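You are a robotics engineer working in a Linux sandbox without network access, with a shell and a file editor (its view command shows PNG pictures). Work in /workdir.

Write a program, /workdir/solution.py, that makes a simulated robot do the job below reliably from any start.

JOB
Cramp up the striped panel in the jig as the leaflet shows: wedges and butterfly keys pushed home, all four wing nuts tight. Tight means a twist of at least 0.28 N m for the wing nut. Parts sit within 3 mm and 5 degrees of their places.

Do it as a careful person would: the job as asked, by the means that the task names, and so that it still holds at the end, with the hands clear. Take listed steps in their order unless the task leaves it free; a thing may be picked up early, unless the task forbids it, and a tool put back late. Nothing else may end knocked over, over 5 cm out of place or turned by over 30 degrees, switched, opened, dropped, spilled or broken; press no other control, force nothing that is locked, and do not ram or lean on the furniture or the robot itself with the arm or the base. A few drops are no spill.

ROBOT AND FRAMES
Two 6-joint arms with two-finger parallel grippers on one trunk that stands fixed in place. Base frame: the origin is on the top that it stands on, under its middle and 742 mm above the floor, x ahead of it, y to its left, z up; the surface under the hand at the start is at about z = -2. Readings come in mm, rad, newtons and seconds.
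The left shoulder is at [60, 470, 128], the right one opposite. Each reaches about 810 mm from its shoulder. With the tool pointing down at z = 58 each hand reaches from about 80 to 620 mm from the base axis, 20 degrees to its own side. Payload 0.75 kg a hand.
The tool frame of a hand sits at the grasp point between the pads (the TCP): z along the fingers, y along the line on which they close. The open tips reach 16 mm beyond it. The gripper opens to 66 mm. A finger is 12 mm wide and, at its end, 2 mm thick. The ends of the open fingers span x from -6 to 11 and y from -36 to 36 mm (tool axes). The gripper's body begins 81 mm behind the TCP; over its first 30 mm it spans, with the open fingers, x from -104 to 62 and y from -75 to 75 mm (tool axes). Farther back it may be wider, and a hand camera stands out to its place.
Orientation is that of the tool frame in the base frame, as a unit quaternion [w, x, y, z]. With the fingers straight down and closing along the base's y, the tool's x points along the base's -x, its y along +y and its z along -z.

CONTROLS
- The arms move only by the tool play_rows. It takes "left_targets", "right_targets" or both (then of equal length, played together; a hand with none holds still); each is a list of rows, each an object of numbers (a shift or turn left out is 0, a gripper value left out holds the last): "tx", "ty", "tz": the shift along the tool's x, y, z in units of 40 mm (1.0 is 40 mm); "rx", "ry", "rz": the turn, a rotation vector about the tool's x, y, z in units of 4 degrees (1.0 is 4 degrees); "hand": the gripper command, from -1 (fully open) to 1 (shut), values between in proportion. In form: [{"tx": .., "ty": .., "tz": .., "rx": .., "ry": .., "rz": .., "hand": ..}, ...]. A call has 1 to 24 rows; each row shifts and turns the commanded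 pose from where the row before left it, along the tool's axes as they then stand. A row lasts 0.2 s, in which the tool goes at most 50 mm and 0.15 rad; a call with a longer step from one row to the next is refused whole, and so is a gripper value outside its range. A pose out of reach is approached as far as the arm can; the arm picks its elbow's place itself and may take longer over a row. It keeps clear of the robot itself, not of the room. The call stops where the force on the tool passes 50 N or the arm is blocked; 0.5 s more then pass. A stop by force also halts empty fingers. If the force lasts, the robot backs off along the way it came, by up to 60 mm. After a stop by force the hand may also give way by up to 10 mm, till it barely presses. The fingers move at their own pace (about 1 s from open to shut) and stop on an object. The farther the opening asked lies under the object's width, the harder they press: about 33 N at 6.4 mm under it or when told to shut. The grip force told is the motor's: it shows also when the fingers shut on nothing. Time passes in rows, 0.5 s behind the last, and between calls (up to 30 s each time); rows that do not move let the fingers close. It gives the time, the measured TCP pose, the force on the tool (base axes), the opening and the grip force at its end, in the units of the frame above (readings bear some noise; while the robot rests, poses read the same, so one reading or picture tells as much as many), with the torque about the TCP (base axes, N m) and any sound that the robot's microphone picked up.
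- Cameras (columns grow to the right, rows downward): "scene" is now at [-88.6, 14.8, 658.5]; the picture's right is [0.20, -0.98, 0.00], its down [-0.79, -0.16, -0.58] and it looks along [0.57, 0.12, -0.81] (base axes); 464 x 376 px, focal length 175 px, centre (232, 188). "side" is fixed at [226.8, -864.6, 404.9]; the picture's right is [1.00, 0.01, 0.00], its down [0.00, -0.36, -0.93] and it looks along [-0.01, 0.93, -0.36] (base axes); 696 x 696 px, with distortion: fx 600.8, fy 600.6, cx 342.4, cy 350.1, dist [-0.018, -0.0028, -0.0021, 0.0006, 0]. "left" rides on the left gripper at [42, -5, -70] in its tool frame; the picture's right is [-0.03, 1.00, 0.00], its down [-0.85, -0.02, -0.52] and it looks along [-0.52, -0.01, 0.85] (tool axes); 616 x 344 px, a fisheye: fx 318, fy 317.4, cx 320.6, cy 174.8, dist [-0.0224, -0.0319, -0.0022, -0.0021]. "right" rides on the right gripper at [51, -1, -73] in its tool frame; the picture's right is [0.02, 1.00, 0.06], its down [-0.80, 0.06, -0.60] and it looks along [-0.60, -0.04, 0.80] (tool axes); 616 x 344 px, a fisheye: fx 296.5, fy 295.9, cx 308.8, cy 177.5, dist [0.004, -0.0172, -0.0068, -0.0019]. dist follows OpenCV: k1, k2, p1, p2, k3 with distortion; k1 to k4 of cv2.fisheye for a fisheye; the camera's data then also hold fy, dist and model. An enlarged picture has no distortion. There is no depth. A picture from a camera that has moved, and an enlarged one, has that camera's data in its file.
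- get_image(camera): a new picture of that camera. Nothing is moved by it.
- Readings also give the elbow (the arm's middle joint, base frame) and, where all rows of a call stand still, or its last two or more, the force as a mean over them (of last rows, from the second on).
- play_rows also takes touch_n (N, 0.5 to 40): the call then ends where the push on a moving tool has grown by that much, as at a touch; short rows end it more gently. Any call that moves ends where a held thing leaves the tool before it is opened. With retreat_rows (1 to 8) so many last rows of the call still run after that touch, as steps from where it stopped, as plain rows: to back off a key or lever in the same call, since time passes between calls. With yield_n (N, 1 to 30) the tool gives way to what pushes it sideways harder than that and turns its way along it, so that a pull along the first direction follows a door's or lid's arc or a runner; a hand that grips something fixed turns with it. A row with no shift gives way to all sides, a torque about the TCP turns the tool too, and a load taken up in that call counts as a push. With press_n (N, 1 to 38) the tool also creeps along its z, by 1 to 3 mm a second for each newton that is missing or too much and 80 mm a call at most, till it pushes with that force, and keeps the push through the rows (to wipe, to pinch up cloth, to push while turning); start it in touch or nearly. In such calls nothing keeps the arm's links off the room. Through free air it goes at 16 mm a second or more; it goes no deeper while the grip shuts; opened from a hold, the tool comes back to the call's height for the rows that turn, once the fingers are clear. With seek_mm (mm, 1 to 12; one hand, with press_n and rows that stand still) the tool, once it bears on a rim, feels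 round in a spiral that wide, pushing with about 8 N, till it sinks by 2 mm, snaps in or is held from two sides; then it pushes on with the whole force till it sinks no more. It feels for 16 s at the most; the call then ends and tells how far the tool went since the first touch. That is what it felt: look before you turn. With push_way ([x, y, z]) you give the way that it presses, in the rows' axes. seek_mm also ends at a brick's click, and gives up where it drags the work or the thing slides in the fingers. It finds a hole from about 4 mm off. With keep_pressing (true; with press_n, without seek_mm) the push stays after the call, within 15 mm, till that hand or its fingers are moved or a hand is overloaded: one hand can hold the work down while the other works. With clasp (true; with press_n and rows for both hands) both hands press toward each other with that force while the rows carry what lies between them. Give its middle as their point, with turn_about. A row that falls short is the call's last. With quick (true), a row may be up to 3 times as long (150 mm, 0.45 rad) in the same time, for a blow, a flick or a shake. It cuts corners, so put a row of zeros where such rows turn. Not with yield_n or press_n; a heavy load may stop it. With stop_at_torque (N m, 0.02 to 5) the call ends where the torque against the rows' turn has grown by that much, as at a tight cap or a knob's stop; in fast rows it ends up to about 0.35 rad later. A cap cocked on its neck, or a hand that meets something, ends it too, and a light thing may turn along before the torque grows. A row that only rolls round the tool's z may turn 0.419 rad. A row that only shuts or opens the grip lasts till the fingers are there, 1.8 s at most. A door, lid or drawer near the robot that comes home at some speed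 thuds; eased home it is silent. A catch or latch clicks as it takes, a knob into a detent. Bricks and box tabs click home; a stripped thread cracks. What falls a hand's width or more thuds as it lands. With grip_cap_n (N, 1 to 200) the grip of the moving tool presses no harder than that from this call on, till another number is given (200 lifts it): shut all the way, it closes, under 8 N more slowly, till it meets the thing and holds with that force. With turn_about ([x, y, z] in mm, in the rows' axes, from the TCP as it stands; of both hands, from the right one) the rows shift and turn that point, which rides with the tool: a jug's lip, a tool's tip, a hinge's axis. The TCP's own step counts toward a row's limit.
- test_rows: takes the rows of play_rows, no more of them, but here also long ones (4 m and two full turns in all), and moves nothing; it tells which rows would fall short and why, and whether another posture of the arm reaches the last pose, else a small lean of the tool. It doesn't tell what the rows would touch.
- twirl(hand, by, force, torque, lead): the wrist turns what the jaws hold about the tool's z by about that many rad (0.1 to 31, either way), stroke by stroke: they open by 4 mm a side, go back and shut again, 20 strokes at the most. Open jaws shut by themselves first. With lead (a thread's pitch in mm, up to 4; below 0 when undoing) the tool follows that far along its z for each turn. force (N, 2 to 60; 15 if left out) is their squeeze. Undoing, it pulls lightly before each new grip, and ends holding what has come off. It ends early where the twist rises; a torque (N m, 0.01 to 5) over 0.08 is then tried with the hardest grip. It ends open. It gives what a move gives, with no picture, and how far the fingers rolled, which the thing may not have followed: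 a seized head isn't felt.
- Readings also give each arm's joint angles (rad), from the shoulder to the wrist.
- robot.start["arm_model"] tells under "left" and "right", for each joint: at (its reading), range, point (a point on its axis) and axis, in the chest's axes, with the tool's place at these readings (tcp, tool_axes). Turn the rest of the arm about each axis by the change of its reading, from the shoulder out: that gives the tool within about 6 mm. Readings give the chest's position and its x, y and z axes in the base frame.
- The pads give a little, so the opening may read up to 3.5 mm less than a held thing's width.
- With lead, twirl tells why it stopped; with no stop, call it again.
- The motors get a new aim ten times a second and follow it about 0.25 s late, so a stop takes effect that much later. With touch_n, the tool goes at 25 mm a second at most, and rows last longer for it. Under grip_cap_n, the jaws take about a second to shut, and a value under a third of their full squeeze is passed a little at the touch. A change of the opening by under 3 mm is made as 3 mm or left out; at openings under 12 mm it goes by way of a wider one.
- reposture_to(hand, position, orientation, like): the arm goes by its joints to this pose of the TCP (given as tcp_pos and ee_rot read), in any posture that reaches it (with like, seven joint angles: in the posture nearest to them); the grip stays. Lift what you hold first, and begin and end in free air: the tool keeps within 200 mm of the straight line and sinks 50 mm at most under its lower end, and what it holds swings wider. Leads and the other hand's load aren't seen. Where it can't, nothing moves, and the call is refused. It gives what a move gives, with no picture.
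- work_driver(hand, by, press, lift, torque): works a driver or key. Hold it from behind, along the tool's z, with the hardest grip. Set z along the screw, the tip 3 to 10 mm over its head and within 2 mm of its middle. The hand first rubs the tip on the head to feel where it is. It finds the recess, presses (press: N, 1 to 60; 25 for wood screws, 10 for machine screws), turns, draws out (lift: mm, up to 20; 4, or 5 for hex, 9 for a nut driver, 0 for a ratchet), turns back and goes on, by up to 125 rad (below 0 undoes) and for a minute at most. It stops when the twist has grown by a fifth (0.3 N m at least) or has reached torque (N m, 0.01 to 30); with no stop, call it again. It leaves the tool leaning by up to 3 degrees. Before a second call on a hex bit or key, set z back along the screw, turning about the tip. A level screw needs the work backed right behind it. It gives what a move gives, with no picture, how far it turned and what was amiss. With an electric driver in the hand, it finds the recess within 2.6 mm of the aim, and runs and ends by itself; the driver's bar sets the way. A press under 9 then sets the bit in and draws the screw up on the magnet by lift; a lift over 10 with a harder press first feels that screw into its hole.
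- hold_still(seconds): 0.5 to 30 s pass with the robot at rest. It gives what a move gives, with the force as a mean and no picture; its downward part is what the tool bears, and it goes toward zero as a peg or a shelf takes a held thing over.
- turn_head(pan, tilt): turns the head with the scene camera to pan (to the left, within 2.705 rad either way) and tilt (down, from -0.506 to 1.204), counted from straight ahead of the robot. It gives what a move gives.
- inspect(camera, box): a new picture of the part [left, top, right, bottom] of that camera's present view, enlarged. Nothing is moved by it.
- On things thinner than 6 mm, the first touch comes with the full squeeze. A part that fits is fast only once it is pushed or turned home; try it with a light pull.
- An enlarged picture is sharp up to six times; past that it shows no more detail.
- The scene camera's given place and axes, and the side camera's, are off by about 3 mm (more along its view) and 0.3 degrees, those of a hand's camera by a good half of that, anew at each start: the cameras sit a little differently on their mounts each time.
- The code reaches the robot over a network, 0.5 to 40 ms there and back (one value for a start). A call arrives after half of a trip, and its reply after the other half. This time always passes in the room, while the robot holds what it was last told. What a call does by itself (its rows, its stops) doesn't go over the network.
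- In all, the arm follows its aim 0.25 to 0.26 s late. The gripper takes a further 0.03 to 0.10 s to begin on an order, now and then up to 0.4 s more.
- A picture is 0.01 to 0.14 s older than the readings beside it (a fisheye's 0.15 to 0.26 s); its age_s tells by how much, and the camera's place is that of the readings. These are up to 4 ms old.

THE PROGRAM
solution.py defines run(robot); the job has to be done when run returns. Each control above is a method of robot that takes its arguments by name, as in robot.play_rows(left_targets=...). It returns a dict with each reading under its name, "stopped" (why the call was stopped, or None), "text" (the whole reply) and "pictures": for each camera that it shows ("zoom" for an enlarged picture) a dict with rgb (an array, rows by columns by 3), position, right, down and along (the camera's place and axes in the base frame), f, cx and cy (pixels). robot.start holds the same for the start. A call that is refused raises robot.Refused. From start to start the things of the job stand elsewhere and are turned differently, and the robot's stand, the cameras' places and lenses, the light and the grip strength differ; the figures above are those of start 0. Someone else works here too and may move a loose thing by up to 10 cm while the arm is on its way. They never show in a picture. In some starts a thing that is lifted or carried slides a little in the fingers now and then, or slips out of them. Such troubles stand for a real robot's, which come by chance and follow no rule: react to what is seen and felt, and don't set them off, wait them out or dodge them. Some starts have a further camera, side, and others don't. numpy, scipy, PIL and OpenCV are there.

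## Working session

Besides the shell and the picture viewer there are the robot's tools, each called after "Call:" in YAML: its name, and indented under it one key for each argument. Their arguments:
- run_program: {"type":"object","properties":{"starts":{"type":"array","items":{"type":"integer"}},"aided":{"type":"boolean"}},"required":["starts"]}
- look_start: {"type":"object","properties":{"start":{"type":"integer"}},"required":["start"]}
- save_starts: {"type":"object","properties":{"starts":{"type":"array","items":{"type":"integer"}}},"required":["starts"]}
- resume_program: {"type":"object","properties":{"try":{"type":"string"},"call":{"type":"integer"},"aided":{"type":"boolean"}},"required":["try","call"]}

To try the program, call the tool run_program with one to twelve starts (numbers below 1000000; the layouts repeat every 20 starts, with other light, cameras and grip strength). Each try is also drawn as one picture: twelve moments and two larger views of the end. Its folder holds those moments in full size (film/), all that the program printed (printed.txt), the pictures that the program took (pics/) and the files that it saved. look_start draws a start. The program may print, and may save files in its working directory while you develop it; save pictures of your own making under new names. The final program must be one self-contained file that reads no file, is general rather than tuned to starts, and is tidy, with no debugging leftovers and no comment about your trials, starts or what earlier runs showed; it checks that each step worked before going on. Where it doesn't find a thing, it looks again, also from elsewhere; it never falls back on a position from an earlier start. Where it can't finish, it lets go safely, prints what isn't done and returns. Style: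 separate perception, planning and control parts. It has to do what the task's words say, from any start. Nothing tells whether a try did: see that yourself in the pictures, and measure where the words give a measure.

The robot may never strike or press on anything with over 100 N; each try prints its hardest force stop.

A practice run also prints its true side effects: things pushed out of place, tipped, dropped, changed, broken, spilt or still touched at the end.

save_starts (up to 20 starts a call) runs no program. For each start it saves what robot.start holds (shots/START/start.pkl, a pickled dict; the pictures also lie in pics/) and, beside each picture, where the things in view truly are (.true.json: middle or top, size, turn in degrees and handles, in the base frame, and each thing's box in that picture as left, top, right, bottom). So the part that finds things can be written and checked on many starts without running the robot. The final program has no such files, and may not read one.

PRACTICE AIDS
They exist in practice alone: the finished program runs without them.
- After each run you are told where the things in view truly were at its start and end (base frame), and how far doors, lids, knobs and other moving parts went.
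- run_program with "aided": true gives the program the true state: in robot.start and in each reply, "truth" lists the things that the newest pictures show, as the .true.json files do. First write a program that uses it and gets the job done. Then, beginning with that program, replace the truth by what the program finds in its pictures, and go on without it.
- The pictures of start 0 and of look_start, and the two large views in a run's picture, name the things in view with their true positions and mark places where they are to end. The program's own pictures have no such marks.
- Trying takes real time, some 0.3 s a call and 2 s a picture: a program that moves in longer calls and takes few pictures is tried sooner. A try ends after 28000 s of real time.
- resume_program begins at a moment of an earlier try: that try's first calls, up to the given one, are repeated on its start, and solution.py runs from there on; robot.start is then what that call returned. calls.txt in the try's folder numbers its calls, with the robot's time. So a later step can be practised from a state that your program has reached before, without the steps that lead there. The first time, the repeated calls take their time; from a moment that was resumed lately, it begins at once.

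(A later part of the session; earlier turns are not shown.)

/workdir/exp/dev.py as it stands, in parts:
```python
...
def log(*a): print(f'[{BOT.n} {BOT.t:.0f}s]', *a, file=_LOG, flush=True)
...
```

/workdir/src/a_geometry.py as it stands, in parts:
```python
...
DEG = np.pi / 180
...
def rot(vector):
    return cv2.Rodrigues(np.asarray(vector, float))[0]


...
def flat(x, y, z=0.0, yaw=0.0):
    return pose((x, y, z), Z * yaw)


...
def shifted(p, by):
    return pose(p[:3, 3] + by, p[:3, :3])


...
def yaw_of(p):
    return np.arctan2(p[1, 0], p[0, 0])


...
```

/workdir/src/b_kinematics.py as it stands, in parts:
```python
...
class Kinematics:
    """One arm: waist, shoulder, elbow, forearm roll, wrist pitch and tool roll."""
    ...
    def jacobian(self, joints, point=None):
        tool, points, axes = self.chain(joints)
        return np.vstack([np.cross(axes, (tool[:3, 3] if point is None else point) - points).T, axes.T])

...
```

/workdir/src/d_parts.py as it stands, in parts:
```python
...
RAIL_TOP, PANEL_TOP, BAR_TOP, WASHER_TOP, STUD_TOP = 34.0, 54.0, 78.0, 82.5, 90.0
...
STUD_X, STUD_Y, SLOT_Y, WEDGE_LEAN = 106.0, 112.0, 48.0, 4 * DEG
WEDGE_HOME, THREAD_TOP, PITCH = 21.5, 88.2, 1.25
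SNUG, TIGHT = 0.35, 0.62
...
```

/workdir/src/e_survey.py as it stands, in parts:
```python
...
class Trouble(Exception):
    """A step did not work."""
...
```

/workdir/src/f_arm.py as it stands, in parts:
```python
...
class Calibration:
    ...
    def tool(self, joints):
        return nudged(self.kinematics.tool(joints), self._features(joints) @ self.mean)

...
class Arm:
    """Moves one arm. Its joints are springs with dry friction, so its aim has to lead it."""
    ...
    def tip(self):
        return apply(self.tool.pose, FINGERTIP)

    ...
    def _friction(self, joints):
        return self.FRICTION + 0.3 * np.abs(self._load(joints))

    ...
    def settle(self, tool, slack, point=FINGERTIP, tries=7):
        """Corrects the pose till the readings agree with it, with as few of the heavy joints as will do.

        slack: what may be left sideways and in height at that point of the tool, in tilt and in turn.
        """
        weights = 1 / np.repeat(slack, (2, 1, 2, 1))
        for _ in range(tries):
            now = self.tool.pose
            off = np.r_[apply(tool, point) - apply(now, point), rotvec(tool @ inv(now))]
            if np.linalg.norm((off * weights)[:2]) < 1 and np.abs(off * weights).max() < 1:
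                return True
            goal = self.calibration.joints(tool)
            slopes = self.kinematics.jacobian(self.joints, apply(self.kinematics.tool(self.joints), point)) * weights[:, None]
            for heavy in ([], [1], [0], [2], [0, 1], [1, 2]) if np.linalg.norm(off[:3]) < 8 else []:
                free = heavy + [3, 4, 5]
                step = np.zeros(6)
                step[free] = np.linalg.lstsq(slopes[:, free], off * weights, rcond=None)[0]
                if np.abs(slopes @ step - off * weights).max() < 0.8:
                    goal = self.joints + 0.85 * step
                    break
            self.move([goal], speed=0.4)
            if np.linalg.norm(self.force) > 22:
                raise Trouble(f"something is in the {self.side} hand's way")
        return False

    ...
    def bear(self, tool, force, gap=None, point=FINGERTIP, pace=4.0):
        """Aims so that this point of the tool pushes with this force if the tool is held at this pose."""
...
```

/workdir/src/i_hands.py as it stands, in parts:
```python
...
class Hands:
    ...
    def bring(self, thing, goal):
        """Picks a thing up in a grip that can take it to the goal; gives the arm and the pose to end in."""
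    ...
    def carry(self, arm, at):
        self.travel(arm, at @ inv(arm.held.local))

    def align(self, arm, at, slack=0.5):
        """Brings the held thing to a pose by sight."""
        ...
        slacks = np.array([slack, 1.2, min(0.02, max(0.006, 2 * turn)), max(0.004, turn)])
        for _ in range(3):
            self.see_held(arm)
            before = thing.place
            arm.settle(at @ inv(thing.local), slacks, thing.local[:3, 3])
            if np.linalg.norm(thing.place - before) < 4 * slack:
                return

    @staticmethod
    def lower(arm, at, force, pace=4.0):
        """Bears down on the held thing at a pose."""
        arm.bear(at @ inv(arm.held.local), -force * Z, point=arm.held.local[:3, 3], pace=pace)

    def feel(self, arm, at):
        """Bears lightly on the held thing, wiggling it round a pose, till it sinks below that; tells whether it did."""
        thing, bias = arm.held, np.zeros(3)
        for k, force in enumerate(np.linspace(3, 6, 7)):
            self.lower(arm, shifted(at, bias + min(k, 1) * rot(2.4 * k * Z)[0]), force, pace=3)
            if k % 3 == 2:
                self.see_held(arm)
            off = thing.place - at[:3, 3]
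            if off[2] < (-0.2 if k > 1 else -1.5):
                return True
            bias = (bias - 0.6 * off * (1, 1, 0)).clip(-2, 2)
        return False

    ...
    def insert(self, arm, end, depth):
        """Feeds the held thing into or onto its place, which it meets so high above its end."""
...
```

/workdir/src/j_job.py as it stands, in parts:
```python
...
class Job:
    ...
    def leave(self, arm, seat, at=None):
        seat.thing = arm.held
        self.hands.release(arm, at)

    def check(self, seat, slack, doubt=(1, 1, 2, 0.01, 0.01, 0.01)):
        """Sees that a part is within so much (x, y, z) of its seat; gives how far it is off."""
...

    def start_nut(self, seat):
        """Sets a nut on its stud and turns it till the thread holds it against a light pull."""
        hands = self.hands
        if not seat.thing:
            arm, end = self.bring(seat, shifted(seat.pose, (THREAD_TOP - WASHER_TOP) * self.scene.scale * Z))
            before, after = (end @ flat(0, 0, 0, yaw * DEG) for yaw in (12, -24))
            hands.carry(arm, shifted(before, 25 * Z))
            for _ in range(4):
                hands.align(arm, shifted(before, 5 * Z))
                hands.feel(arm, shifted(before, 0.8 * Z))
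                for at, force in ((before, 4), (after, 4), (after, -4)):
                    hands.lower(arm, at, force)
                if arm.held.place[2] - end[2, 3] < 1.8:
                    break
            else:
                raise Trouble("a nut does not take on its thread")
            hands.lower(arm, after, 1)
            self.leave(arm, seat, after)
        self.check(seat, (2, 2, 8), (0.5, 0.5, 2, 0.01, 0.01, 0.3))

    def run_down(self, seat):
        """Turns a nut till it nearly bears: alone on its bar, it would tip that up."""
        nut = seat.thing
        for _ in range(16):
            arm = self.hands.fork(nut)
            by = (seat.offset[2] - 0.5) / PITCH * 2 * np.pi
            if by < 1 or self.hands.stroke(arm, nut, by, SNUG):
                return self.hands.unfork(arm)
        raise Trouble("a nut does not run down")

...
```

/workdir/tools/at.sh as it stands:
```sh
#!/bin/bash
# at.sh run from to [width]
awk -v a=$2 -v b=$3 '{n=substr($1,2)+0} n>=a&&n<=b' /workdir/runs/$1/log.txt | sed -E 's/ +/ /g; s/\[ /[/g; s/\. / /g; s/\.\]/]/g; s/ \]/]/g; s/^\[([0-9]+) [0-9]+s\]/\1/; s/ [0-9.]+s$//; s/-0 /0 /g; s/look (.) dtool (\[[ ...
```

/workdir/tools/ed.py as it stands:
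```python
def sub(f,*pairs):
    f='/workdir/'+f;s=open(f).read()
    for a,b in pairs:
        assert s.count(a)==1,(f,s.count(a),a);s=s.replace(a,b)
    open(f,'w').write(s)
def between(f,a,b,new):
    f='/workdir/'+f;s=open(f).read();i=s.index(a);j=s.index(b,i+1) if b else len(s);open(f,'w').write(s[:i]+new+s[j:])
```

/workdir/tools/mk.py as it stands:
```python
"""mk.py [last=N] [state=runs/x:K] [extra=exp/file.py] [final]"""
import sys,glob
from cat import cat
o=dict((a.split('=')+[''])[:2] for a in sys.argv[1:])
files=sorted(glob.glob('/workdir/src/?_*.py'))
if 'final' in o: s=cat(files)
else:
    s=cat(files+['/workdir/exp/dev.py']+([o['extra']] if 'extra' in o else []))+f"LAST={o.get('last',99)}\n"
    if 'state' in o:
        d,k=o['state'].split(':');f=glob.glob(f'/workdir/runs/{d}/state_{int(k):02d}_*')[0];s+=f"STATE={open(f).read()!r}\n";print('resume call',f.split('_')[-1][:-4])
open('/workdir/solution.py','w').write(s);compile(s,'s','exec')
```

```bash
cd /workdir && cat > tools/p.py <<'EOF'
"""p.py RUN a b : per play: read tcp, aim - read, force"""
import sys,pickle
sys.path.insert(0,'/workdir/src')
from f_arm import *
np.set_printoptions(precision=1,suppress=True,linewidth=200)
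S=pickle.load(open('/workdir/shots/0/start.pkl','rb'))
K={s:Kinematics(S['arm_model'][s],np.round(S['chest position'])) for s in('left','right')}
def load(run): return pickle.load(open(f'/workdir/runs/{run}/data.pkl','rb'))
if __name__=='__main__':
  D=load(sys.argv[1]); rs=list(map(int,sys.argv[2:]))
  for a,b in zip(rs[::2],rs[1::2]):
    for d in D:
        if d[0]=='play' and a<=d[1]<=b:
            k=K[d[2]];T=k.tool(d[6]);A=k.tool(d[5][-1])
            print(d[1],d[2][0],len(d[5]),'tcp',T[:3,3],'moved',T[:3,3]-k.tool(d[3])[:3,3],'lead',A[:3,3]-T[:3,3],'dq',((d[5][-1]-d[6])*1000).round().astype(int),'F',d[7],'gap',d[9])
    print()
EOF
python tools/p.py 023_start15 124 128 369 373 492 497 706 711 745 749
```

```text
126 l 29 tcp [274.1 -92.9 100.4] moved [-176.7 -337.2   51.4] lead [2.1 2.8 9. ] dq [  8 -29  26  -9 -13  12] F [  8.7 -22.1  -1.2] gap 52.9
128 l 5 tcp [272.9 -90.1  84.3] moved [ -1.2   2.8 -16.1] lead [2.4 1.  4. ] dq [ 7 -8  3 -7  0  7] F [  7.4 -20.9  -2.4] gap 52.9

369 l 31 tcp [ 298.9 -115.8  108.4] moved [-307.9 -331.3   52.8] lead [ -2.5   1.3 -11. ] dq [-2 10 12 -2 -2  7] F [ 1.8 -4.1  2.7] gap 37.8
371 l 5 tcp [ 298.4 -114.8   87.8] moved [ -0.5   0.9 -20.6] lead [  2.7   2.9 -12.7] dq [  8  12  17  -7 -12   5] F [ 0.4 -2.4  3.8] gap 37.8
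372 l 2 tcp [ 299.5 -115.2   83.9] moved [ 1.1 -0.4 -3.9] lead [ 0.8  1.6 -6.5] dq [ 1 10 -1  4  5 -5] F [ 3.6 -7.7  2.1] gap 37.8
373 l 2 tcp [ 299.6 -114.5   89. ] moved [0.1 0.7 5.1] lead [0.7 0.8 3.9] dq [  1 -11  10   2  -5   3] F [  9.1 -20.1   1.1] gap 37.8

492 r 7 tcp [ 391.9 -408.6   52.3] moved [-0.9 -0.5 28.1] lead [3.5 2.  6.6] dq [  3 -12 -11   1   4   6] F [ 1.  -0.1 -5.8] gap 28.1
495 r 43 tcp [333.5  13.8 142.6] moved [-58.4 422.5  90.3] lead [-1.8  2.6 -4.7] dq [ 3 12 -7  5  0 -5] F [ -8.6 -18.9  -6.8] gap 28.1
497 r 5 tcp [332.9  16.8 121.6] moved [ -0.6   3.  -20.9] lead [-2.  -1.9  5.1] dq [  1 -18  16   2  -2   3] F [ 9.4 20.5  2. ] gap 28.1

706 r 7 tcp [ 259.1 -478.7   63.2] moved [-1.7 -1.6 28.4] lead [3.9 2.2 4.4] dq [  3  -6 -14   3   7  -4] F [-0.4 -1.4 -6.5] gap 38.5
709 r 33 tcp [441.9  -1.3 142. ] moved [182.8 477.4  78.8] lead [-4.5  3.8 -7.1] dq [  7  12  -2  10   1 -11] F [-10.4 -15.5  -4.3] gap 38.5
711 r 5 tcp [438.2   2.2 118.4] moved [ -3.7   3.5 -23.5] lead [-3.3 -0.8  5.2] dq [  3 -19  19   0  -5   6] F [13.5 17.7  1. ] gap 38.5

747 r 45 tcp [442.   -1.9 135.8] moved [208.8 534.4  75. ] lead [-6.7  4.4 -3.4] dq [10  2  5  9 -1 -9] F [-11.7 -16.4  -4.8] gap 38.2
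749 r 5 tcp [436.1   0.1 115.4] moved [ -5.8   2.  -20.5] lead [-2.4  0.7  6.1] dq [  3 -15   8   5  -3   4] F [13.2 17.8  1.7] gap 38.2
```

```bash
cd /workdir && cat > /tmp/tq.py <<'EOF'
import sys;sys.path.insert(0,'/workdir/tools')
from p import *
np.set_printoptions(precision=2)
class A(Arm):
    def __init__(s,k): s.kinematics=k
for run in ['023_start15','023_start3','023_start0','019_start9']:
    R=[]
    for d in load(run):
        if d[0]=='play' and len(d[5])>12:
            k=K[d[2]];tau=k.jacobian(d[6]).T@np.r_[d[7],d[8]*1000]
            fr=A(k)._friction(d[6])*Arm.STIFFNESS
            R.append(np.r_[np.abs(tau)/fr,abs(d[7][2])])
    R=np.array(R);print(run,len(R),np.percentile(R,[50,90,100],axis=0))
EOF
python /tmp/tq.py; tools/at.sh 023_start3 415 424;  python tools/p.py 023_start3 418 424 503 510
```

```text
023_start15 80 [[ 1.93  0.41  1.2   0.91 28.86  0.75  3.4 ]
 [ 6.13  0.77  2.44  2.27 51.98  1.07  5.41]
 [12.92  1.12  3.22  3.45 82.51  1.38  6.9 ]]
023_start3 51 [[ 1.58  0.31  1.43  1.07 36.57  0.83  3.2 ]
 [ 3.52  0.63  2.55  2.84 61.78  1.03  4.8 ]
 [ 5.68  4.78  4.57  4.   90.26  1.61 28.9 ]]
023_start0 11 [[ 1.56  0.34  1.67  0.97 18.08  0.9   2.6 ]
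 [ 2.46  0.44  2.12  2.21 38.52  0.98  6.5 ]
 [ 2.65  0.62  2.33  3.19 46.54  1.01  7.2 ]]
019_start9 58 [[ 1.1   0.45  0.95  1.11  8.03  0.57  3.4 ]
 [ 3.42  0.63  2.28  2.63 57.81  0.94  4.73]
 [27.54  0.88  3.06 14.31 77.88  1.16  5.9 ]]
415 settle 1 True [1 -0.4 0.1] [-0.2 0.1 -0.2] bend 1.44
416 r [0 -0.1 -0.3 0.1 0 0] jig 0.72/184 bar 0.94/208 [0 0.1 0 0 0 -0] injig [102 -200.4 0.1 0 0 -176.8]
417 settle 1 True [-0.6 0.1 -0] [0 0 -0.1] bend 1.47
418 gap 0 -> 27.4 32.1 N
420 r [0 -0.1 -0.1 0.1 0 0] jig 0.75/310 held 0.90/237 [0 0.1 0.2 0 -0.1 -0.1] injig [101.2 -201.2 27.5 -0.4 -0.4 -177]
420 way r [[415, -294, 150], [321, 24, 150], [321, 24, 137]]
423 r [-0.2 -0.2 -0.2 0 -0.1 0] jig 0.67/250 held 0.83/234 [-0.4 0 -0.5 0 0.2 0] injig [-0.3 111.7 113.1 -0.1 0.1 -0]
424 TROUBLE something is in the right hand's way
418 r 2 tcp [ 417.2 -288.1   26.6] moved [-0.1 -0.3 -0.1] lead [-3.3  0.3 -5.6] dq [ 5 10  6 -1 -2  5] F [1.9 0.3 3.5] gap 27.4
419 r 7 tcp [ 416.4 -288.3   53.6] moved [-0.8 -0.2 27. ] lead [2.9 1.4 8.7] dq [  1 -14 -12  -1   8   1] F [ 0.9 -0.6 -6.7] gap 27.4
422 r 48 tcp [326.1  26.7 139.1] moved [-90.3 315.   85.6] lead [-1.6 -0.1  6.3] dq [  0 -14   4   6   0   3] F [10.1 21.9  3. ] gap 27.4
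424 r 5 tcp [326.1  27.3 119.5] moved [  0.    0.6 -19.7] lead [-2.1 -0.2  4.5] dq [  4 -14  10  -2  -3   6] F [10.1 19.6  0.8] gap 27.4

504 r 4 tcp [ 396.8 -469.5   33. ] moved [  0.3   0.  -10.2] lead [-2.6 -2.  -4. ] dq [-1 10  4 -9  3  2] F [1.5 1.9 4.3] gap 37.2
505 r 2 tcp [ 396.2 -469.6   32. ] moved [-0.6 -0.1 -1. ] lead [-2.3 -2.1 -3.1] dq [-5  5  6 -2 -3  5] F [-2.1 -0.2  2.5] gap 22.4
506 r 7 tcp [ 395.7 -470.    60.1] moved [-0.5 -0.4 28.2] lead [3.  0.7 5.9] dq [ -1 -12  -8   4   2  -1] F [-0.5 -0.1 -4.8] gap 22.4
508 r 22 tcp [430.1  18.5 127.6] moved [ 34.4 488.5  67.4] lead [-2.9  1.  -5.9] dq [  4   0  19   2 -11  -8] F [-11.8 -18.2  -4.4] gap 22.4
510 r 5 tcp [428.8  17.6 104.3] moved [ -1.3  -0.9 -23.3] lead [ 2.1 -3.3  5.9] dq [ -7 -17  14   2  -5   7] F [12.9 19.5  1.8] gap 22.4
```

```bash
cd /workdir && tools/at.sh 023_start9 52 66; python tools/p.py 023_start9 62 66; tools/at.sh 023_start0 55 95 | grep -v "^[0-9]* l \["; python tools/p.py 023_start0 58 61 86 94; cat tools/show.py
```

```text
52 bear [0 0 0] off [1.2 -0.7 -1.2] [0 0 0.2] F [5.8 8.2 -1.5] gap 0.0
54 r [0.1 -0.3 0.5 0 0 0] jig 0.50/174 dark stave 0.59/282 [-0.1 -0.2 -0.3 -0.1 0.1 0.1] injig [52.2 0.7 33.7 -0.5 -0.1 89.8]
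54 CHECK dark stave [0.1 0.3 -0.3] 0.4
54 STEP 1 lay_stave [('light stave', array([0., 0]))] real 87
54 HOP light stave [377 305 -2] left cost 1.4 to [285 -57 32] True
54 way r [[320, -495, 290]]
55 way l [[378, 298, 67]]
57 l [-1 -0.3 0.1 -0.1 -0.1 -0.2] jig 0.67/131 light stave 0.51/429 [-5.7 12.7 0 0 0 -0.2] injig [78.9 368.6 0 0 0 -80.1]
58 settle 1 True [0.2 -1.2 -0.5] [-0.3 0.1 0.2] bend 1.7
59 l [0.2 0.3 0.7 0.1 0.1 0] jig 0.69/27 light stave 0.53/486 [0 -0.1 0 0 0 0] injig [78.8 368.6 0 0 0 -80.1]
60 settle 1 True [-0.1 -0.2 -0.1] [0.3 0 -0.3] bend 1.71
61 gap 0 -> 51.8 30.5 N
63 l [-0.4 -0.1 0 0 0.1 -0] jig 0.00/0 held 0.61/516 [-0.6 0.1 0 0.2 0 -0.5] injig [77.4 368.3 27.5 -0.4 0.2 -80.3]
63 way l [[388, 304, 150], [286, -50, 150], [286, -50, 103]]
65 TEXT ['stopped in row 9 (left hand): the arm was blocked; the commanded pose is now the measured one'] stopped in row 9 (left hand): the arm was blocked; the commanded
65 TROUBLE the left arm was stopped: stopped in row 9 (left hand): the arm was blocked; the commanded pose is now the measured one
66 Traceback (most recent call last):
62 l 7 tcp [384.6 297.5  53.1] moved [-1.1 -0.2 27.7] lead [ 2.2 -2.8  7.3] dq [ -5 -13 -10   3   6  -3] F [ 0.1 -0.2 -7.3] gap 51.8
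65 l 48 tcp [382.   79.1 141.6] moved [  -2.5 -218.4   88.5] lead [-104.5 -137.7  -45.2] dq [ -243   170  -127  -154  -192 -1289] F [  9.6 -10.3   0.7] gap 65.2
66 l 9 tcp [380.5  82.9 190. ] moved [-1.5  3.8 48.4] lead [ 2.  -4.3  3.9] dq [ -1   4 -19  -4  -6 -24] F [-1.4  5.9 -6.3] gap 62.2

55 settle 2 True [-0.6 -1 -0.3] [0 0 -0.2] bend 1.26
56 bear [-5 0.6 -0] off [-2.7 -0.3 -1.1] [0.6 -0.3 0.5] F [16.4 -14.4 -2.2] gap 0.0
57 bear [0 0 -0] off [0.2 1.6 -0.1] [0.3 -0.2 0.3] F [-7.1 8.7 -0.6] gap 0.0
59 CHECK dark stave [5.7 -1 0.2] 0.2
59 STEP 1 lay_stave [('light stave', array([0., 0]))] real 89
59 HOP light stave [200 452 -2] left cost 3.2 to [351 87 32] True
59 way l [[201, 443, 66]]
60 TEXT ["stopped in row 17 (left hand): the arm was blocked (arm near the robot's body); the commanded pose is now the measured one"] stopped in row 17 (left hand): the 
60 TROUBLE the left arm was stopped: stopped in row 17 (left hand): the arm was blocked (arm near the robot's body); the commanded pose is now the measured one
61 way l [[320, 445, 290]]
75 HOP light stave [200 452 -2] left cost 3.2 to [351 87 32] True
75 way l [[201, 443, 66]]
84 settle 7 False [13.9 2.2 41.2] [-0.1 -0.8 -4.4] bend 2.35
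92 settle 7 False [14.2 2.4 54.1] [-0.1 -0.8 -4.3] bend 2.35
93 gap 0 -> 0.0 26.2 N
94 gap 59.5 -> 59.3 0.0 N
94 TROUBLE the light stave is not in the fingers
95 way l [[320, 445, 290]]
58 l 6 tcp [326.2 108.9  89.8] moved [-0.1  2.3 28.6] lead [ 3.  -2.7  8. ] dq [  1 -12 -10   1  -3   2] F [-2.2  0.7 -5.6] gap 0.0
60 l 18 tcp [224.6 430.9  77.1] moved [-101.6  322.   -12.7] lead [-25.5  23.8 -10. ] dq [  43  -83  109   27  -11 -132] F [-6.1  4.2 -2.5] gap 64.4
61 l 7 tcp [227.  429.1 126.8] moved [ 2.4 -1.9 49.7] lead [-0.7  1.5  2.5] dq [  4 -11  -1   2   8  -3] F [-1.4 -1.5 -6.7] gap 64.4

86 l 7 tcp [210.  451.1  78.1] moved [0. 0. 0.] lead [-16.7  -1.4 -55.4] dq [ -74  142  137   37 -231  -81] F [ 6.7 -2.8  1.3] gap 64.4
87 l 7 tcp [210.  451.1  78.1] moved [0. 0. 0.] lead [-16.6  -1.4 -55.4] dq [ -74  142  137   38 -231  -80] F [ 6.5 -1.6  0.5] gap 64.4
88 l 7 tcp [210.  451.1  78.1] moved [0. 0. 0.] lead [-16.6  -1.4 -55.4] dq [ -74  142  137   38 -231  -80] F [ 5.8 -3.   1.4] gap 64.4
89 l 7 tcp [210.  451.1  78.1] moved [0. 0. 0.] lead [-16.6  -1.3 -55.4] dq [ -74  142  137   38 -231  -80] F [ 5.7 -2.2  1.9] gap 64.4
90 l 7 tcp [210.  451.1  78.1] moved [0. 0. 0.] lead [-16.6  -1.3 -55.4] dq [ -74  142  137   38 -231  -80] F [ 7.  -1.7  0.5] gap 64.4
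91 l 7 tcp [210.  451.1  78.1] moved [0. 0. 0.] lead [-16.5  -1.3 -55.4] dq [ -74  142  137   38 -231  -80] F [ 6.6 -2.2  0.1] gap 64.4
92 l 7 tcp [210.  451.1  78.1] moved [0. 0. 0.] lead [-16.5  -1.3 -55.4] dq [ -74  142  136   38 -231  -80] F [ 6.  -2.8  0.7] gap 64.4
93 l 2 tcp [210.  451.   78.1] moved [ 0.1 -0.1 -0. ] lead [-1.3  0.3 -1.5] dq [ 0  6  3 -1  0 -5] F [ 5.1 -0.3  1.7] gap 0.0
94 l 2 tcp [210.1 451.   78. ] moved [ 0.1  0.  -0.1] lead [-1.4  0.3 -1.4] dq [ 2  6  3 -3  0 -4] F [3.6 0.1 1.7] gap 59.3

"""show.py run n1 n2 ... [raw] [k=scale] [c=cols]"""
import sys,pickle;sys.path.insert(0,'/workdir/src')
from g_eyes import *
from shapes_dev import sheet
FS=[Shape(finger_pieces(s),spacing=5) for s in(1,-1)]
def load(run):
    return {d[1]:d[2] for d in pickle.load(open(f'/workdir/runs/{run}/data.pkl','rb')) if d[0]=='view'}
def view(run,V,n):
    d=V[n];rgb=cv2.imread(f'/workdir/runs/{run}/v/{n:04d}.jpg')[...,::-1]
    cov=[Frame(d['tool']@pose((x,s*(d['gap']/2-.5),.5)),None,f) for s,f in zip((1,-1),FS) for x in(-.6,.8)] if d['side'] else []
    return View(dict(rgb=rgb,f=d['f'],cx=d['centre'][0]+.5,cy=d['centre'][1]+.5),Frame(d['cam']),cov),[Thing(*t) for t in d['things']]
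def overlay(v,things,name,k):
    im=cv2.resize((255*(v.rgb[...,::-1]/255)**0.7).astype(np.uint8),None,fx=k,fy=k,interpolation=cv2.INTER_AREA if k<1 else cv2.INTER_CUBIC)
    for t in things:
        o=Outline(v,t,things,7/k)
        for p,s in zip(o.pixels,o.support()): cv2.circle(im,tuple(np.rint(((p+.5)*k-.5)*16).astype(int)),12,(0,255,0) if s>.4 else (0,0,255),-1,cv2.LINE_AA,4)
    cv2.putText(im,name,(5,20),0,.6,(0,255,255),2);return im
if __name__=='__main__':
    run=sys.argv[1];V=load(run);o=dict((a.split('=')+[''])[:2] for a in sys.argv[2:] if not a.lstrip('-').isdigit());ims=[]
    for a in sys.argv[2:]:
        if a.lstrip('-').isdigit():
            n=sorted(V)[int(a)] if int(a)<0 else min(V,key=lambda n:abs(n-int(a)));v,th=view(run,V,n);ims.append(overlay(v,[] if 'raw' in o else th,str(n),float(o.get('k',.65))))
    sheet(ims,min(len(ims),int(o.get('c',3))),'/workdir/view/a.png')
```

```bash
cd /workdir && python tools/show.py 023_start9 20 57 59 63 c=2 k=0.6; ls runs/023_start9 runs/023_start9/film
```

```text
runs/023_start9:
calls.txt
data.pkl
film
film.png
log.txt
pics
printed.txt
solution.py
state_00_24.txt
state_01_54.txt
v

runs/023_start9/film:
00_0s.png
01_5s.png
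02_11s.png
03_25s.png
04_40s.png
05_46s.png
06_57s.png
07_62s.png
08_75s.png
09_83s.png
10_97s.png
11_102s.png
```

View /workdir/view/a.png

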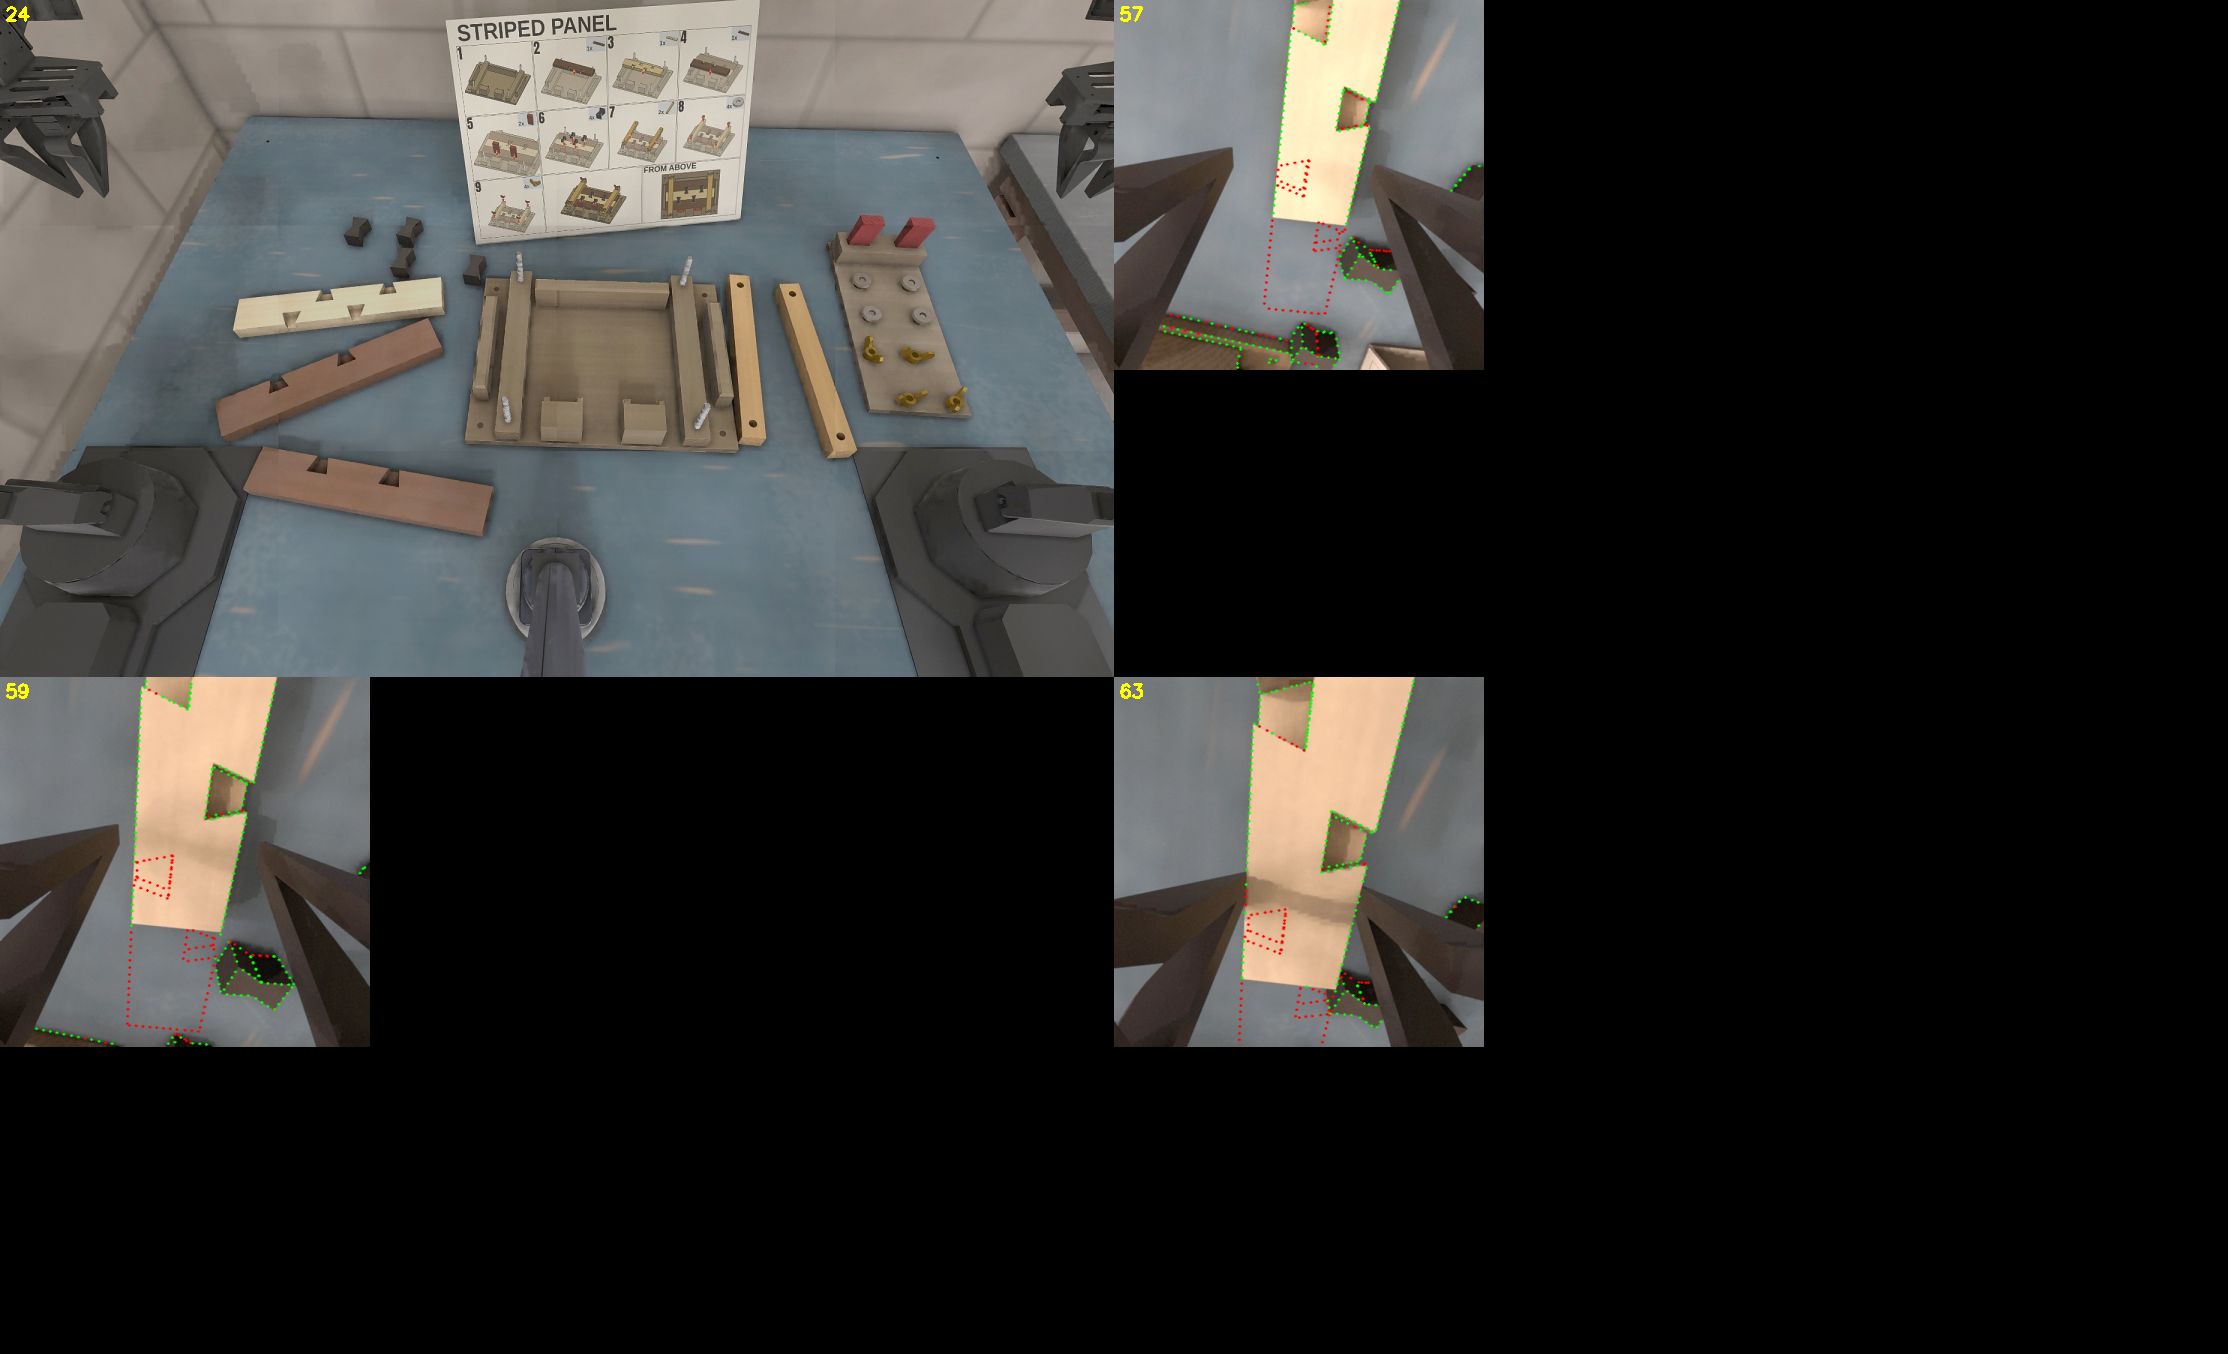

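```bash
cd /workdir && tools/at.sh 023_start15 775 869 150 | grep -v " way " | sed -E 's/^([0-9]+) r \[[^]]*\]/\1/' | head -90
```

```text
775 settle 1 True [-0.4 0.2 0.3] [0 0.1 0.2] bend 2.07
776 jig 0.00/0 nut 0.82/125 [0.1 0 0 0 0 0.3] injig [-13.3 -450.6 9.9 0 0 -96.1]
777 settle 1 True [0 -0.6 -0.2] [0 -0.1 0.2] bend 2.09
778 gap 0 -> 38.2 32.6 N
780 jig 0.00/0 held 0.88/139 [0.3 0 0.4 0.1 -0.4 0.3] injig [-14.7 -450.2 38.1 -0.4 0.3 -95.5]
783 jig 0.71/199 held 0.85/142 [-0.4 0 0.3 0.1 0.2 -0] injig [108.8 110.2 109.8 -1.1 0.6 131.8]
786 settle 3 True [0.3 0.2 -1.2] [0.2 0.1 -0.1] bend 0.74
787 jig 0.69/175 held 0.86/131 [0.3 1.4 -0.1 4.4 -0.1 0.1] injig [105.6 111.6 91.7 2.4 4.8 132.1]
788 settle 1 True [-0.2 -0.3 0.6] [-0.4 -0.4 0.3] bend 0.85
789 bear [0 0 -3] off [-1.3 0.3 2] [0 0.1 -0.5] F [4.7 8.6 10.5] gap 38.2
790 bear [0 0 -3.5] off [-1.3 1.1 2.1] [0.1 0.3 -0.5] F [5.6 7.2 9.4] gap 38.2
791 bear [0 0 -4] off [-2.8 -0.4 2] [0.1 -0.3 -0.4] F [-10.1 -12.9 1.8] gap 38.2
792 jig 0.72/171 held 0.84/138 [-0.3 -0.8 -0.1 -0.4 -0.1 -0.1] injig [105.9 112 90.5 -0.1 -0.1 132.3]
793 bear [0 0 -4.5] off [-2.5 1.2 1.6] [0.3 0.2 -0.4] F [2.5 4.3 8.4] gap 38.2
794 bear [0 0 -5] off [-1.1 0.3 1.7] [0.3 0.2 -0.3] F [1.1 -1 5.7] gap 38.2
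795 bear [0 0 -5.5] off [-3.1 0 1.7] [0.2 0 -0.3] F [-7.7 -10.3 2.6] gap 38.2
796 jig 0.71/167 held 0.83/137 [-0.2 0.2 -0.2 -0.1 0 -0.5] injig [105.9 112 90.5 0 -0.1 131.9]
797 bear [0 0 -6] off [-2.1 1.4 1.6] [0.2 0.1 -0.3] F [8.5 14.3 11.7] gap 38.2
798 bear [0 0 -4] off [-0.3 0.1 2.4] [0.2 0.2 -0.3] F [4.1 4.8 6.9] gap 38.2
799 bear [0 0 -4] off [0 0.6 3.8] [0.6 0.5 -0.4] F [-6.5 -12.7 0.7] gap 38.2
800 bear [0 0 4] off [-0.2 0.4 3.9] [0.4 0.4 -0] F [-3.9 -5.7 -3.6] gap 38.2
801 jig 0.70/355 held 0.85/132 [0.5 0.1 0 0 -0.3 -0.2] injig [105.8 112.1 90.3 0.3 -0.7 96]
804 settle 3 True [-0.1 0.2 0.3] [0.5 0.3 0.5] bend 0.86
805 jig 0.74/164 held 0.84/133 [-0.3 -0.1 0.2 -0.5 0.2 -0.1] injig [106.7 112.4 93.9 0 -1.1 131.7]
808 settle 3 True [0.1 0.4 0.4] [0.3 0.7 0.1] bend 0.86
809 bear [0 0 -3] off [-0.3 -0.2 1.9] [-0.1 0.2 0] F [-4.4 -6.7 3.3] gap 38.2
810 bear [0 0 -3.5] off [0.1 0.3 1.9] [-0.1 0.2 -0.1] F [4.2 5.9 7.5] gap 38.2
811 bear [0 0 -4] off [-0.9 -1.6 1.9] [-0.3 -0.3 0.1] F [-8.9 -13.4 2.2] gap 38.2
812 jig 0.72/174 held 0.84/134 [0.3 -0.6 -0.5 -0.3 0 -0] injig [105.9 111.9 90.4 -0.4 0.1 131.8]
813 bear [0 0 -4.5] off [-1.5 0.5 1.4] [-0.1 0.3 0.1] F [6.8 12.2 11.3] gap 38.2
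814 bear [0 0 -5] off [0 -0.5 1.4] [0 0.2 -0.2] F [-4.1 -7 3] gap 38.2
815 bear [0 0 -5.5] off [-2.1 -1 1.5] [-0.2 -0.4 -0.1] F [-9.3 -11.9 3.7] gap 38.2
816 jig 0.73/178 held 0.84/135 [-0.2 0 0.1 -0.6 -0.1 0.1] injig [105.9 111.9 90.5 -0.3 -0.1 132.1]
817 bear [0 0 -6] off [-0.8 0.5 1.5] [-0.1 0.1 0.1] F [4.5 7.7 10.5] gap 38.2
818 bear [0 0 -4] off [-0.2 0 2.3] [0 0.1 0.1] F [-4.3 -6.7 3.9] gap 38.2
819 bear [0 0 -4] off [0 0.6 3.6] [0.1 0.3 0.1] F [-5.8 -11.2 2.6] gap 38.2
820 bear [0 0 4] off [-0.1 0.5 3.6] [0 0.4 0.1] F [11.2 20.9 1.5] gap 38.2
821 jig 0.74/372 held 0.85/137 [0.2 0.1 0.1 0.1 -0.3 -0.1] injig [105.8 111.9 90.4 0.2 -0.5 95.8]
826 settle 5 True [-0.4 -0.1 0.6] [-0.3 -0.1 -0.1] bend 0.8
827 jig 0.69/179 held 0.82/136 [0 -0.5 0 -0.6 -0.3 -0] injig [106.1 112.2 93.9 -0.4 -0.5 132]
827 settle 0 True [0.1 0.2 0.9] [-0.1 0.5 -0] bend 0.8
828 bear [0 0 -3] off [0 0.1 1.5] [0.1 0.3 -0] F [-1.9 -1 6.2] gap 38.2
829 bear [0 0 -3.5] off [0.7 0.8 1.5] [0 0.3 0.3] F [3.7 3.9 9.9] gap 38.2
830 bear [0 0 -4] off [-0.1 -0.9 1.5] [-0.1 -0.2 0.4] F [-9.3 -13.5 1.8] gap 38.2
831 jig 0.71/180 held 0.86/136 [0 0 0.1 -0.4 0.1 0.2] injig [105.9 112 90.7 -0.3 -0.2 131.8]
832 bear [0 0 -4.5] off [-0.9 0.9 1.7] [-0.1 0.3 -0.2] F [-2.4 -1.6 7.4] gap 38.2
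833 bear [0 0 -5] off [0.6 -0.1 1.7] [-0.1 0.3 -0] F [-5 -7.2 5.3] gap 38.2
834 bear [0 0 -5.5] off [-1.4 -0.6 1.6] [-0.2 -0.5 0.1] F [-7.6 -7.9 8.2] gap 38.2
835 jig 0.68/181 held 0.86/137 [0.1 -0.4 0.1 -0.7 0 -0.1] injig [105.9 112 90.6 -0.3 -0.1 131.8]
836 bear [0 0 -6] off [-0.4 1.1 1.7] [0 0.3 -0.3] F [2.1 4.5 11] gap 38.2
837 bear [0 0 -4] off [-0.3 0 2.5] [0 0.1 -0.3] F [4.5 8.4 12.1] gap 38.2
838 bear [0 0 -4] off [0.3 0.5 3.6] [0.2 0.4 -0.1] F [-8 -13.9 2.7] gap 38.2
839 bear [0 0 4] off [0.3 0.4 3.5] [0 0.3 0.2] F [9 17.5 1.7] gap 38.2
840 jig 0.74/391 held 0.82/140 [-0.1 0.4 -0.1 0.1 -0.1 -0.2] injig [105.8 111.9 90.5 0.2 -0.3 95.5]
847 settle 7 False [0.2 -0.1 0.7] [-0.3 -0.1 0] bend 0.75
848 jig 0.67/182 held 0.84/140 [-0.4 -0.3 0.1 -0.7 0 0.2] injig [106.8 111.8 94.2 -0.7 -0.6 132.1]
855 settle 7 False [0.5 0.2 0.7] [0.2 0.3 -0.2] bend 0.74
856 bear [0 0 -3] off [0.6 0.2 2.9] [0.2 0.4 0.4] F [-4.2 -8.2 3.7] gap 38.2
857 bear [0 0 -3.5] off [1.7 1 2.8] [0.1 0.7 0.3] F [7.3 10.1 9.1] gap 38.2
858 bear [0 0 -4] off [1.3 -0.5 3] [-0.1 0.1 0.4] F [-9.1 -14.1 2.1] gap 38.2
859 jig 0.67/176 held 0.89/133 [0.6 1.1 -0.4 4.5 0 -0.3] injig [105.6 111.8 91.7 2.3 5 131.2]
860 bear [0 0 -4.5] off [-1.1 1.2 1.4] [0.1 0.2 0.4] F [10.5 15.9 3.3] gap 38.2
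861 bear [0 0 -5] off [-0.1 0.6 1.5] [0.2 0.4 0.4] F [-1.4 -4 3.8] gap 38.2
862 bear [0 0 -5.5] off [-2.4 0.4 1.5] [0.1 -0.1 0.2] F [-10.6 -14.2 3.6] gap 38.2
863 jig 0.72/174 held 0.86/134 [-0.4 0.1 0.5 0.1 0 -0.1] injig [105.8 112 90.5 0.3 0 131.8]
864 bear [0 0 -6] off [-0.9 1.5 1.5] [0.1 0.1 0.2] F [5 7.5 12.1] gap 38.2
865 bear [0 0 -4] off [-0.3 0 2.4] [0 0.2 0.5] F [0.7 -1 6.4] gap 38.2
866 bear [0 0 -4] off [0 0.6 3.7] [0.1 0.2 0.5] F [-8.3 -14.1 2.7] gap 38.2
867 bear [0 0 4] off [-0.1 0.5 3.7] [0.1 0.3 0.2] F [7.3 14.3 -0.8] gap 38.2
867 TROUBLE a nut does not take on its thread
869 TEXT ['stopped in row 5 (right hand): the force on the tool passed its limit at 50 N (the readings are from after the stop); the commanded pose is
869 Traceback (most recent call last):
```

```bash
cd /workdir && cat > /tmp/sup.py <<'EOF'
import re,glob,collections,numpy as np,sys
R=collections.defaultdict(list)
for f in sorted(sum([glob.glob(f'/workdir/runs/{p}_*/log.txt') for p in sys.argv[1:]],[])):
    mode=None
    for l in open(f):
        if 'HOP' in l: mode='fetch'
        if ' gap 0 ->' in l: mode='other'
        m=re.search(r' look .*? (held|dark stave|light stave|key|wedge|bar|washer|nut) ([0-9.]+)/(\d+) \[([^\]]*)\]',l)
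        if m:
            d=np.array(m[4].split(),float)
            R[mode,m[1]].append((float(m[2]),np.linalg.norm(d[:2]),f.split('/')[-2]+':'+l.split()[0][1:]))
for k,v in sorted(R.items(),key=str):
    v.sort();print(k,len(v),'median',v[len(v)//2][0],'dmax',round(np.percentile([x[1] for x in v],95),1),[(a,round(float(b),1),c) for a,b,c in v[:4]])
EOF
python /tmp/sup.py 011 019 023
```

```text
('fetch', 'bar') 26 median 0.98 dmax 1.1 [(0.92, 0.8, '011_start2:545'), (0.94, 0.1, '023_start3:416'), (0.94, 0.1, '023_start3:451'), (0.94, 0.9, '023_start3:449')]
('fetch', 'dark stave') 46 median 0.91 dmax 1.2 [(0.77, 0.2, '011_start8:28'), (0.8, 1.2, '011_start8:26'), (0.85, 0.1, '011_start2:117'), (0.86, 0.3, '023_start15:45')]
('fetch', 'key') 79 median 0.78 dmax 1.0 [(0.0, 0.0, '019_start15:285'), (0.49, 0.6, '019_start3:292'), (0.49, 0.7, '023_start3:278'), (0.51, 1.2, '019_start3:266')]
('fetch', 'light stave') 28 median 0.93 dmax 1.2 [(0.51, 13.9, '023_start9:57'), (0.53, 0.1, '023_start9:59'), (0.91, 0.1, '019_start3:65'), (0.91, 0.3, '019_start2:67')]
('fetch', 'nut') 14 median 0.82 dmax 0.4 [(0.76, 0.3, '023_start15:738'), (0.78, 0.5, '023_start15:774'), (0.79, 0.0, '019_start15:800'), (0.79, 0.1, '019_start15:739')]
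('fetch', 'washer') 42 median 0.82 dmax 0.6 [(0.7, 0.0, '023_start15:655'), (0.71, 0.4, '011_start2:619'), (0.72, 0.0, '023_start15:680'), (0.74, 0.1, '019_start9:549')]
('fetch', 'wedge') 28 median 0.86 dmax 0.2 [(0.75, 0.2, '011_start9:141'), (0.76, 0.1, '019_start9:132'), (0.77, 0.2, '023_start3:161'), (0.79, 0.2, '019_start3:141')]
('other', 'bar') 11 median 0.93 dmax 0.9 [(0.86, 1.0, '023_start3:498'), (0.9, 0.1, '019_start9:425'), (0.9, 0.6, '023_start3:473'), (0.91, 0.2, '011_start9:455')]
('other', 'dark stave') 36 median 0.79 dmax 1.6 [(0.51, 0.3, '023_start3:140'), (0.51, 0.4, '019_start3:120'), (0.52, 0.1, '019_start3:60'), (0.55, 0.5, '023_start3:62')]
('other', 'held') 465 median 0.8 dmax 1.2 [(0.44, 2.8, '011_start9:367'), (0.48, 1.6, '011_start2:310'), (0.52, 0.9, '011_start9:301'), (0.52, 0.9, '011_start2:313')]
('other', 'key') 48 median 0.74 dmax 1.3 [(0.1, 0.0, '011_start2:391'), (0.54, 2.2, '023_start3:251'), (0.56, 0.1, '011_start2:509'), (0.58, 1.0, '011_start9:370')]
('other', 'light stave') 16 median 0.91 dmax 1.2 [(0.69, 0.3, '019_start3:88'), (0.72, 0.0, '023_start3:98'), (0.75, 0.7, '011_start2:112'), (0.77, 0.6, '019_start2:95')]
('other', 'washer') 12 median 0.79 dmax 1.0 [(0.7, 0.7, '023_start15:699'), (0.72, 0.6, '023_start15:650'), (0.73, 0.7, '019_start15:678'), (0.73, 0.7, '019_start9:546')]
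('other', 'wedge') 14 median 0.85 dmax 1.0 [(0.79, 0.2, '019_start3:187'), (0.79, 0.4, '023_start3:205'), (0.8, 0.1, '023_start3:181'), (0.82, 0.4, '019_start3:164')]
```

```bash
cd /workdir && cat tools/ed.py && python - <<'EOF'
import sys;sys.path.insert(0,'tools')
from ed import *
sub('src/f_arm.py',("""            if np.linalg.norm(self.force) > 22:
""","""            if self.force[2] > 18 or np.linalg.norm(self.force) > 38:
"""))
sub('src/i_hands.py',("""    def feel(self, arm, at):""",'''    @staticmethod
    def comes_up(arm):
        """Pulls lightly at the held thing; tells whether it follows."""
        before = arm.tip[2]
        arm.bear(shifted(arm.tool.pose, 3 * Z), 4 * Z)
        return arm.tip[2] - before > 2

    def feel(self, arm, at):'''))
between('src/j_job.py',"    def start_nut(self, seat):","    def run_down(self, seat):",'''    def start_nut(self, seat):
        """Sets a nut on its stud and turns it till the thread holds it against a light pull."""
        hands = self.hands
        if not seat.thing:
            arm, end = self.bring(seat, shifted(seat.pose, (STUD_TOP - WASHER_TOP) * self.scene.scale * Z))
            start = end @ flat(0, 0, 0, 15 * DEG)
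            hands.carry(arm, shifted(start, 25 * Z))
            for k in range(6):
                aim = shifted(start, 0.8 * (k > 1) * rot(2.4 * k * Z)[0])
                hands.align(arm, shifted(aim, 4 * Z))
                hands.lower(arm, shifted(aim, -Z), 4, pace=2)
                hands.lower(arm, arm.held.pose @ flat(0, 0, 0, -40 * DEG), 4, pace=8)
                taken = arm.held.pose
                if not hands.comes_up(arm):
                    break
            else:
                raise Trouble("a nut does not take on its thread")
            hands.lower(arm, taken, 1)
            self.leave(arm, seat, flat(*end[:2, 3], taken[2, 3], yaw_of(taken)))
        self.check(seat, (2, 2, 11), (0.5, 0.5, 2, 0.01, 0.01, 0.3))

''')
sub('src/d_parts.py',("WEDGE_HOME, THREAD_TOP, PITCH = 21.5, 88.2, 1.25","WEDGE_HOME, PITCH = 21.5, 1.25"))
EOF
grep -n "def run_down" src/j_job.py; python tools/mk.py state=023_start15:22
```

```text
def sub(f,*pairs):
    f='/workdir/'+f;s=open(f).read()
    for a,b in pairs:
        assert s.count(a)==1,(f,s.count(a),a);s=s.replace(a,b)
    open(f,'w').write(s)
def between(f,a,b,new):
    f='/workdir/'+f;s=open(f).read();i=s.index(a);j=s.index(b,i+1) if b else len(s);open(f,'w').write(s[:i]+new+s[j:])
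156:    def run_down(self, seat):
resume call 699
```

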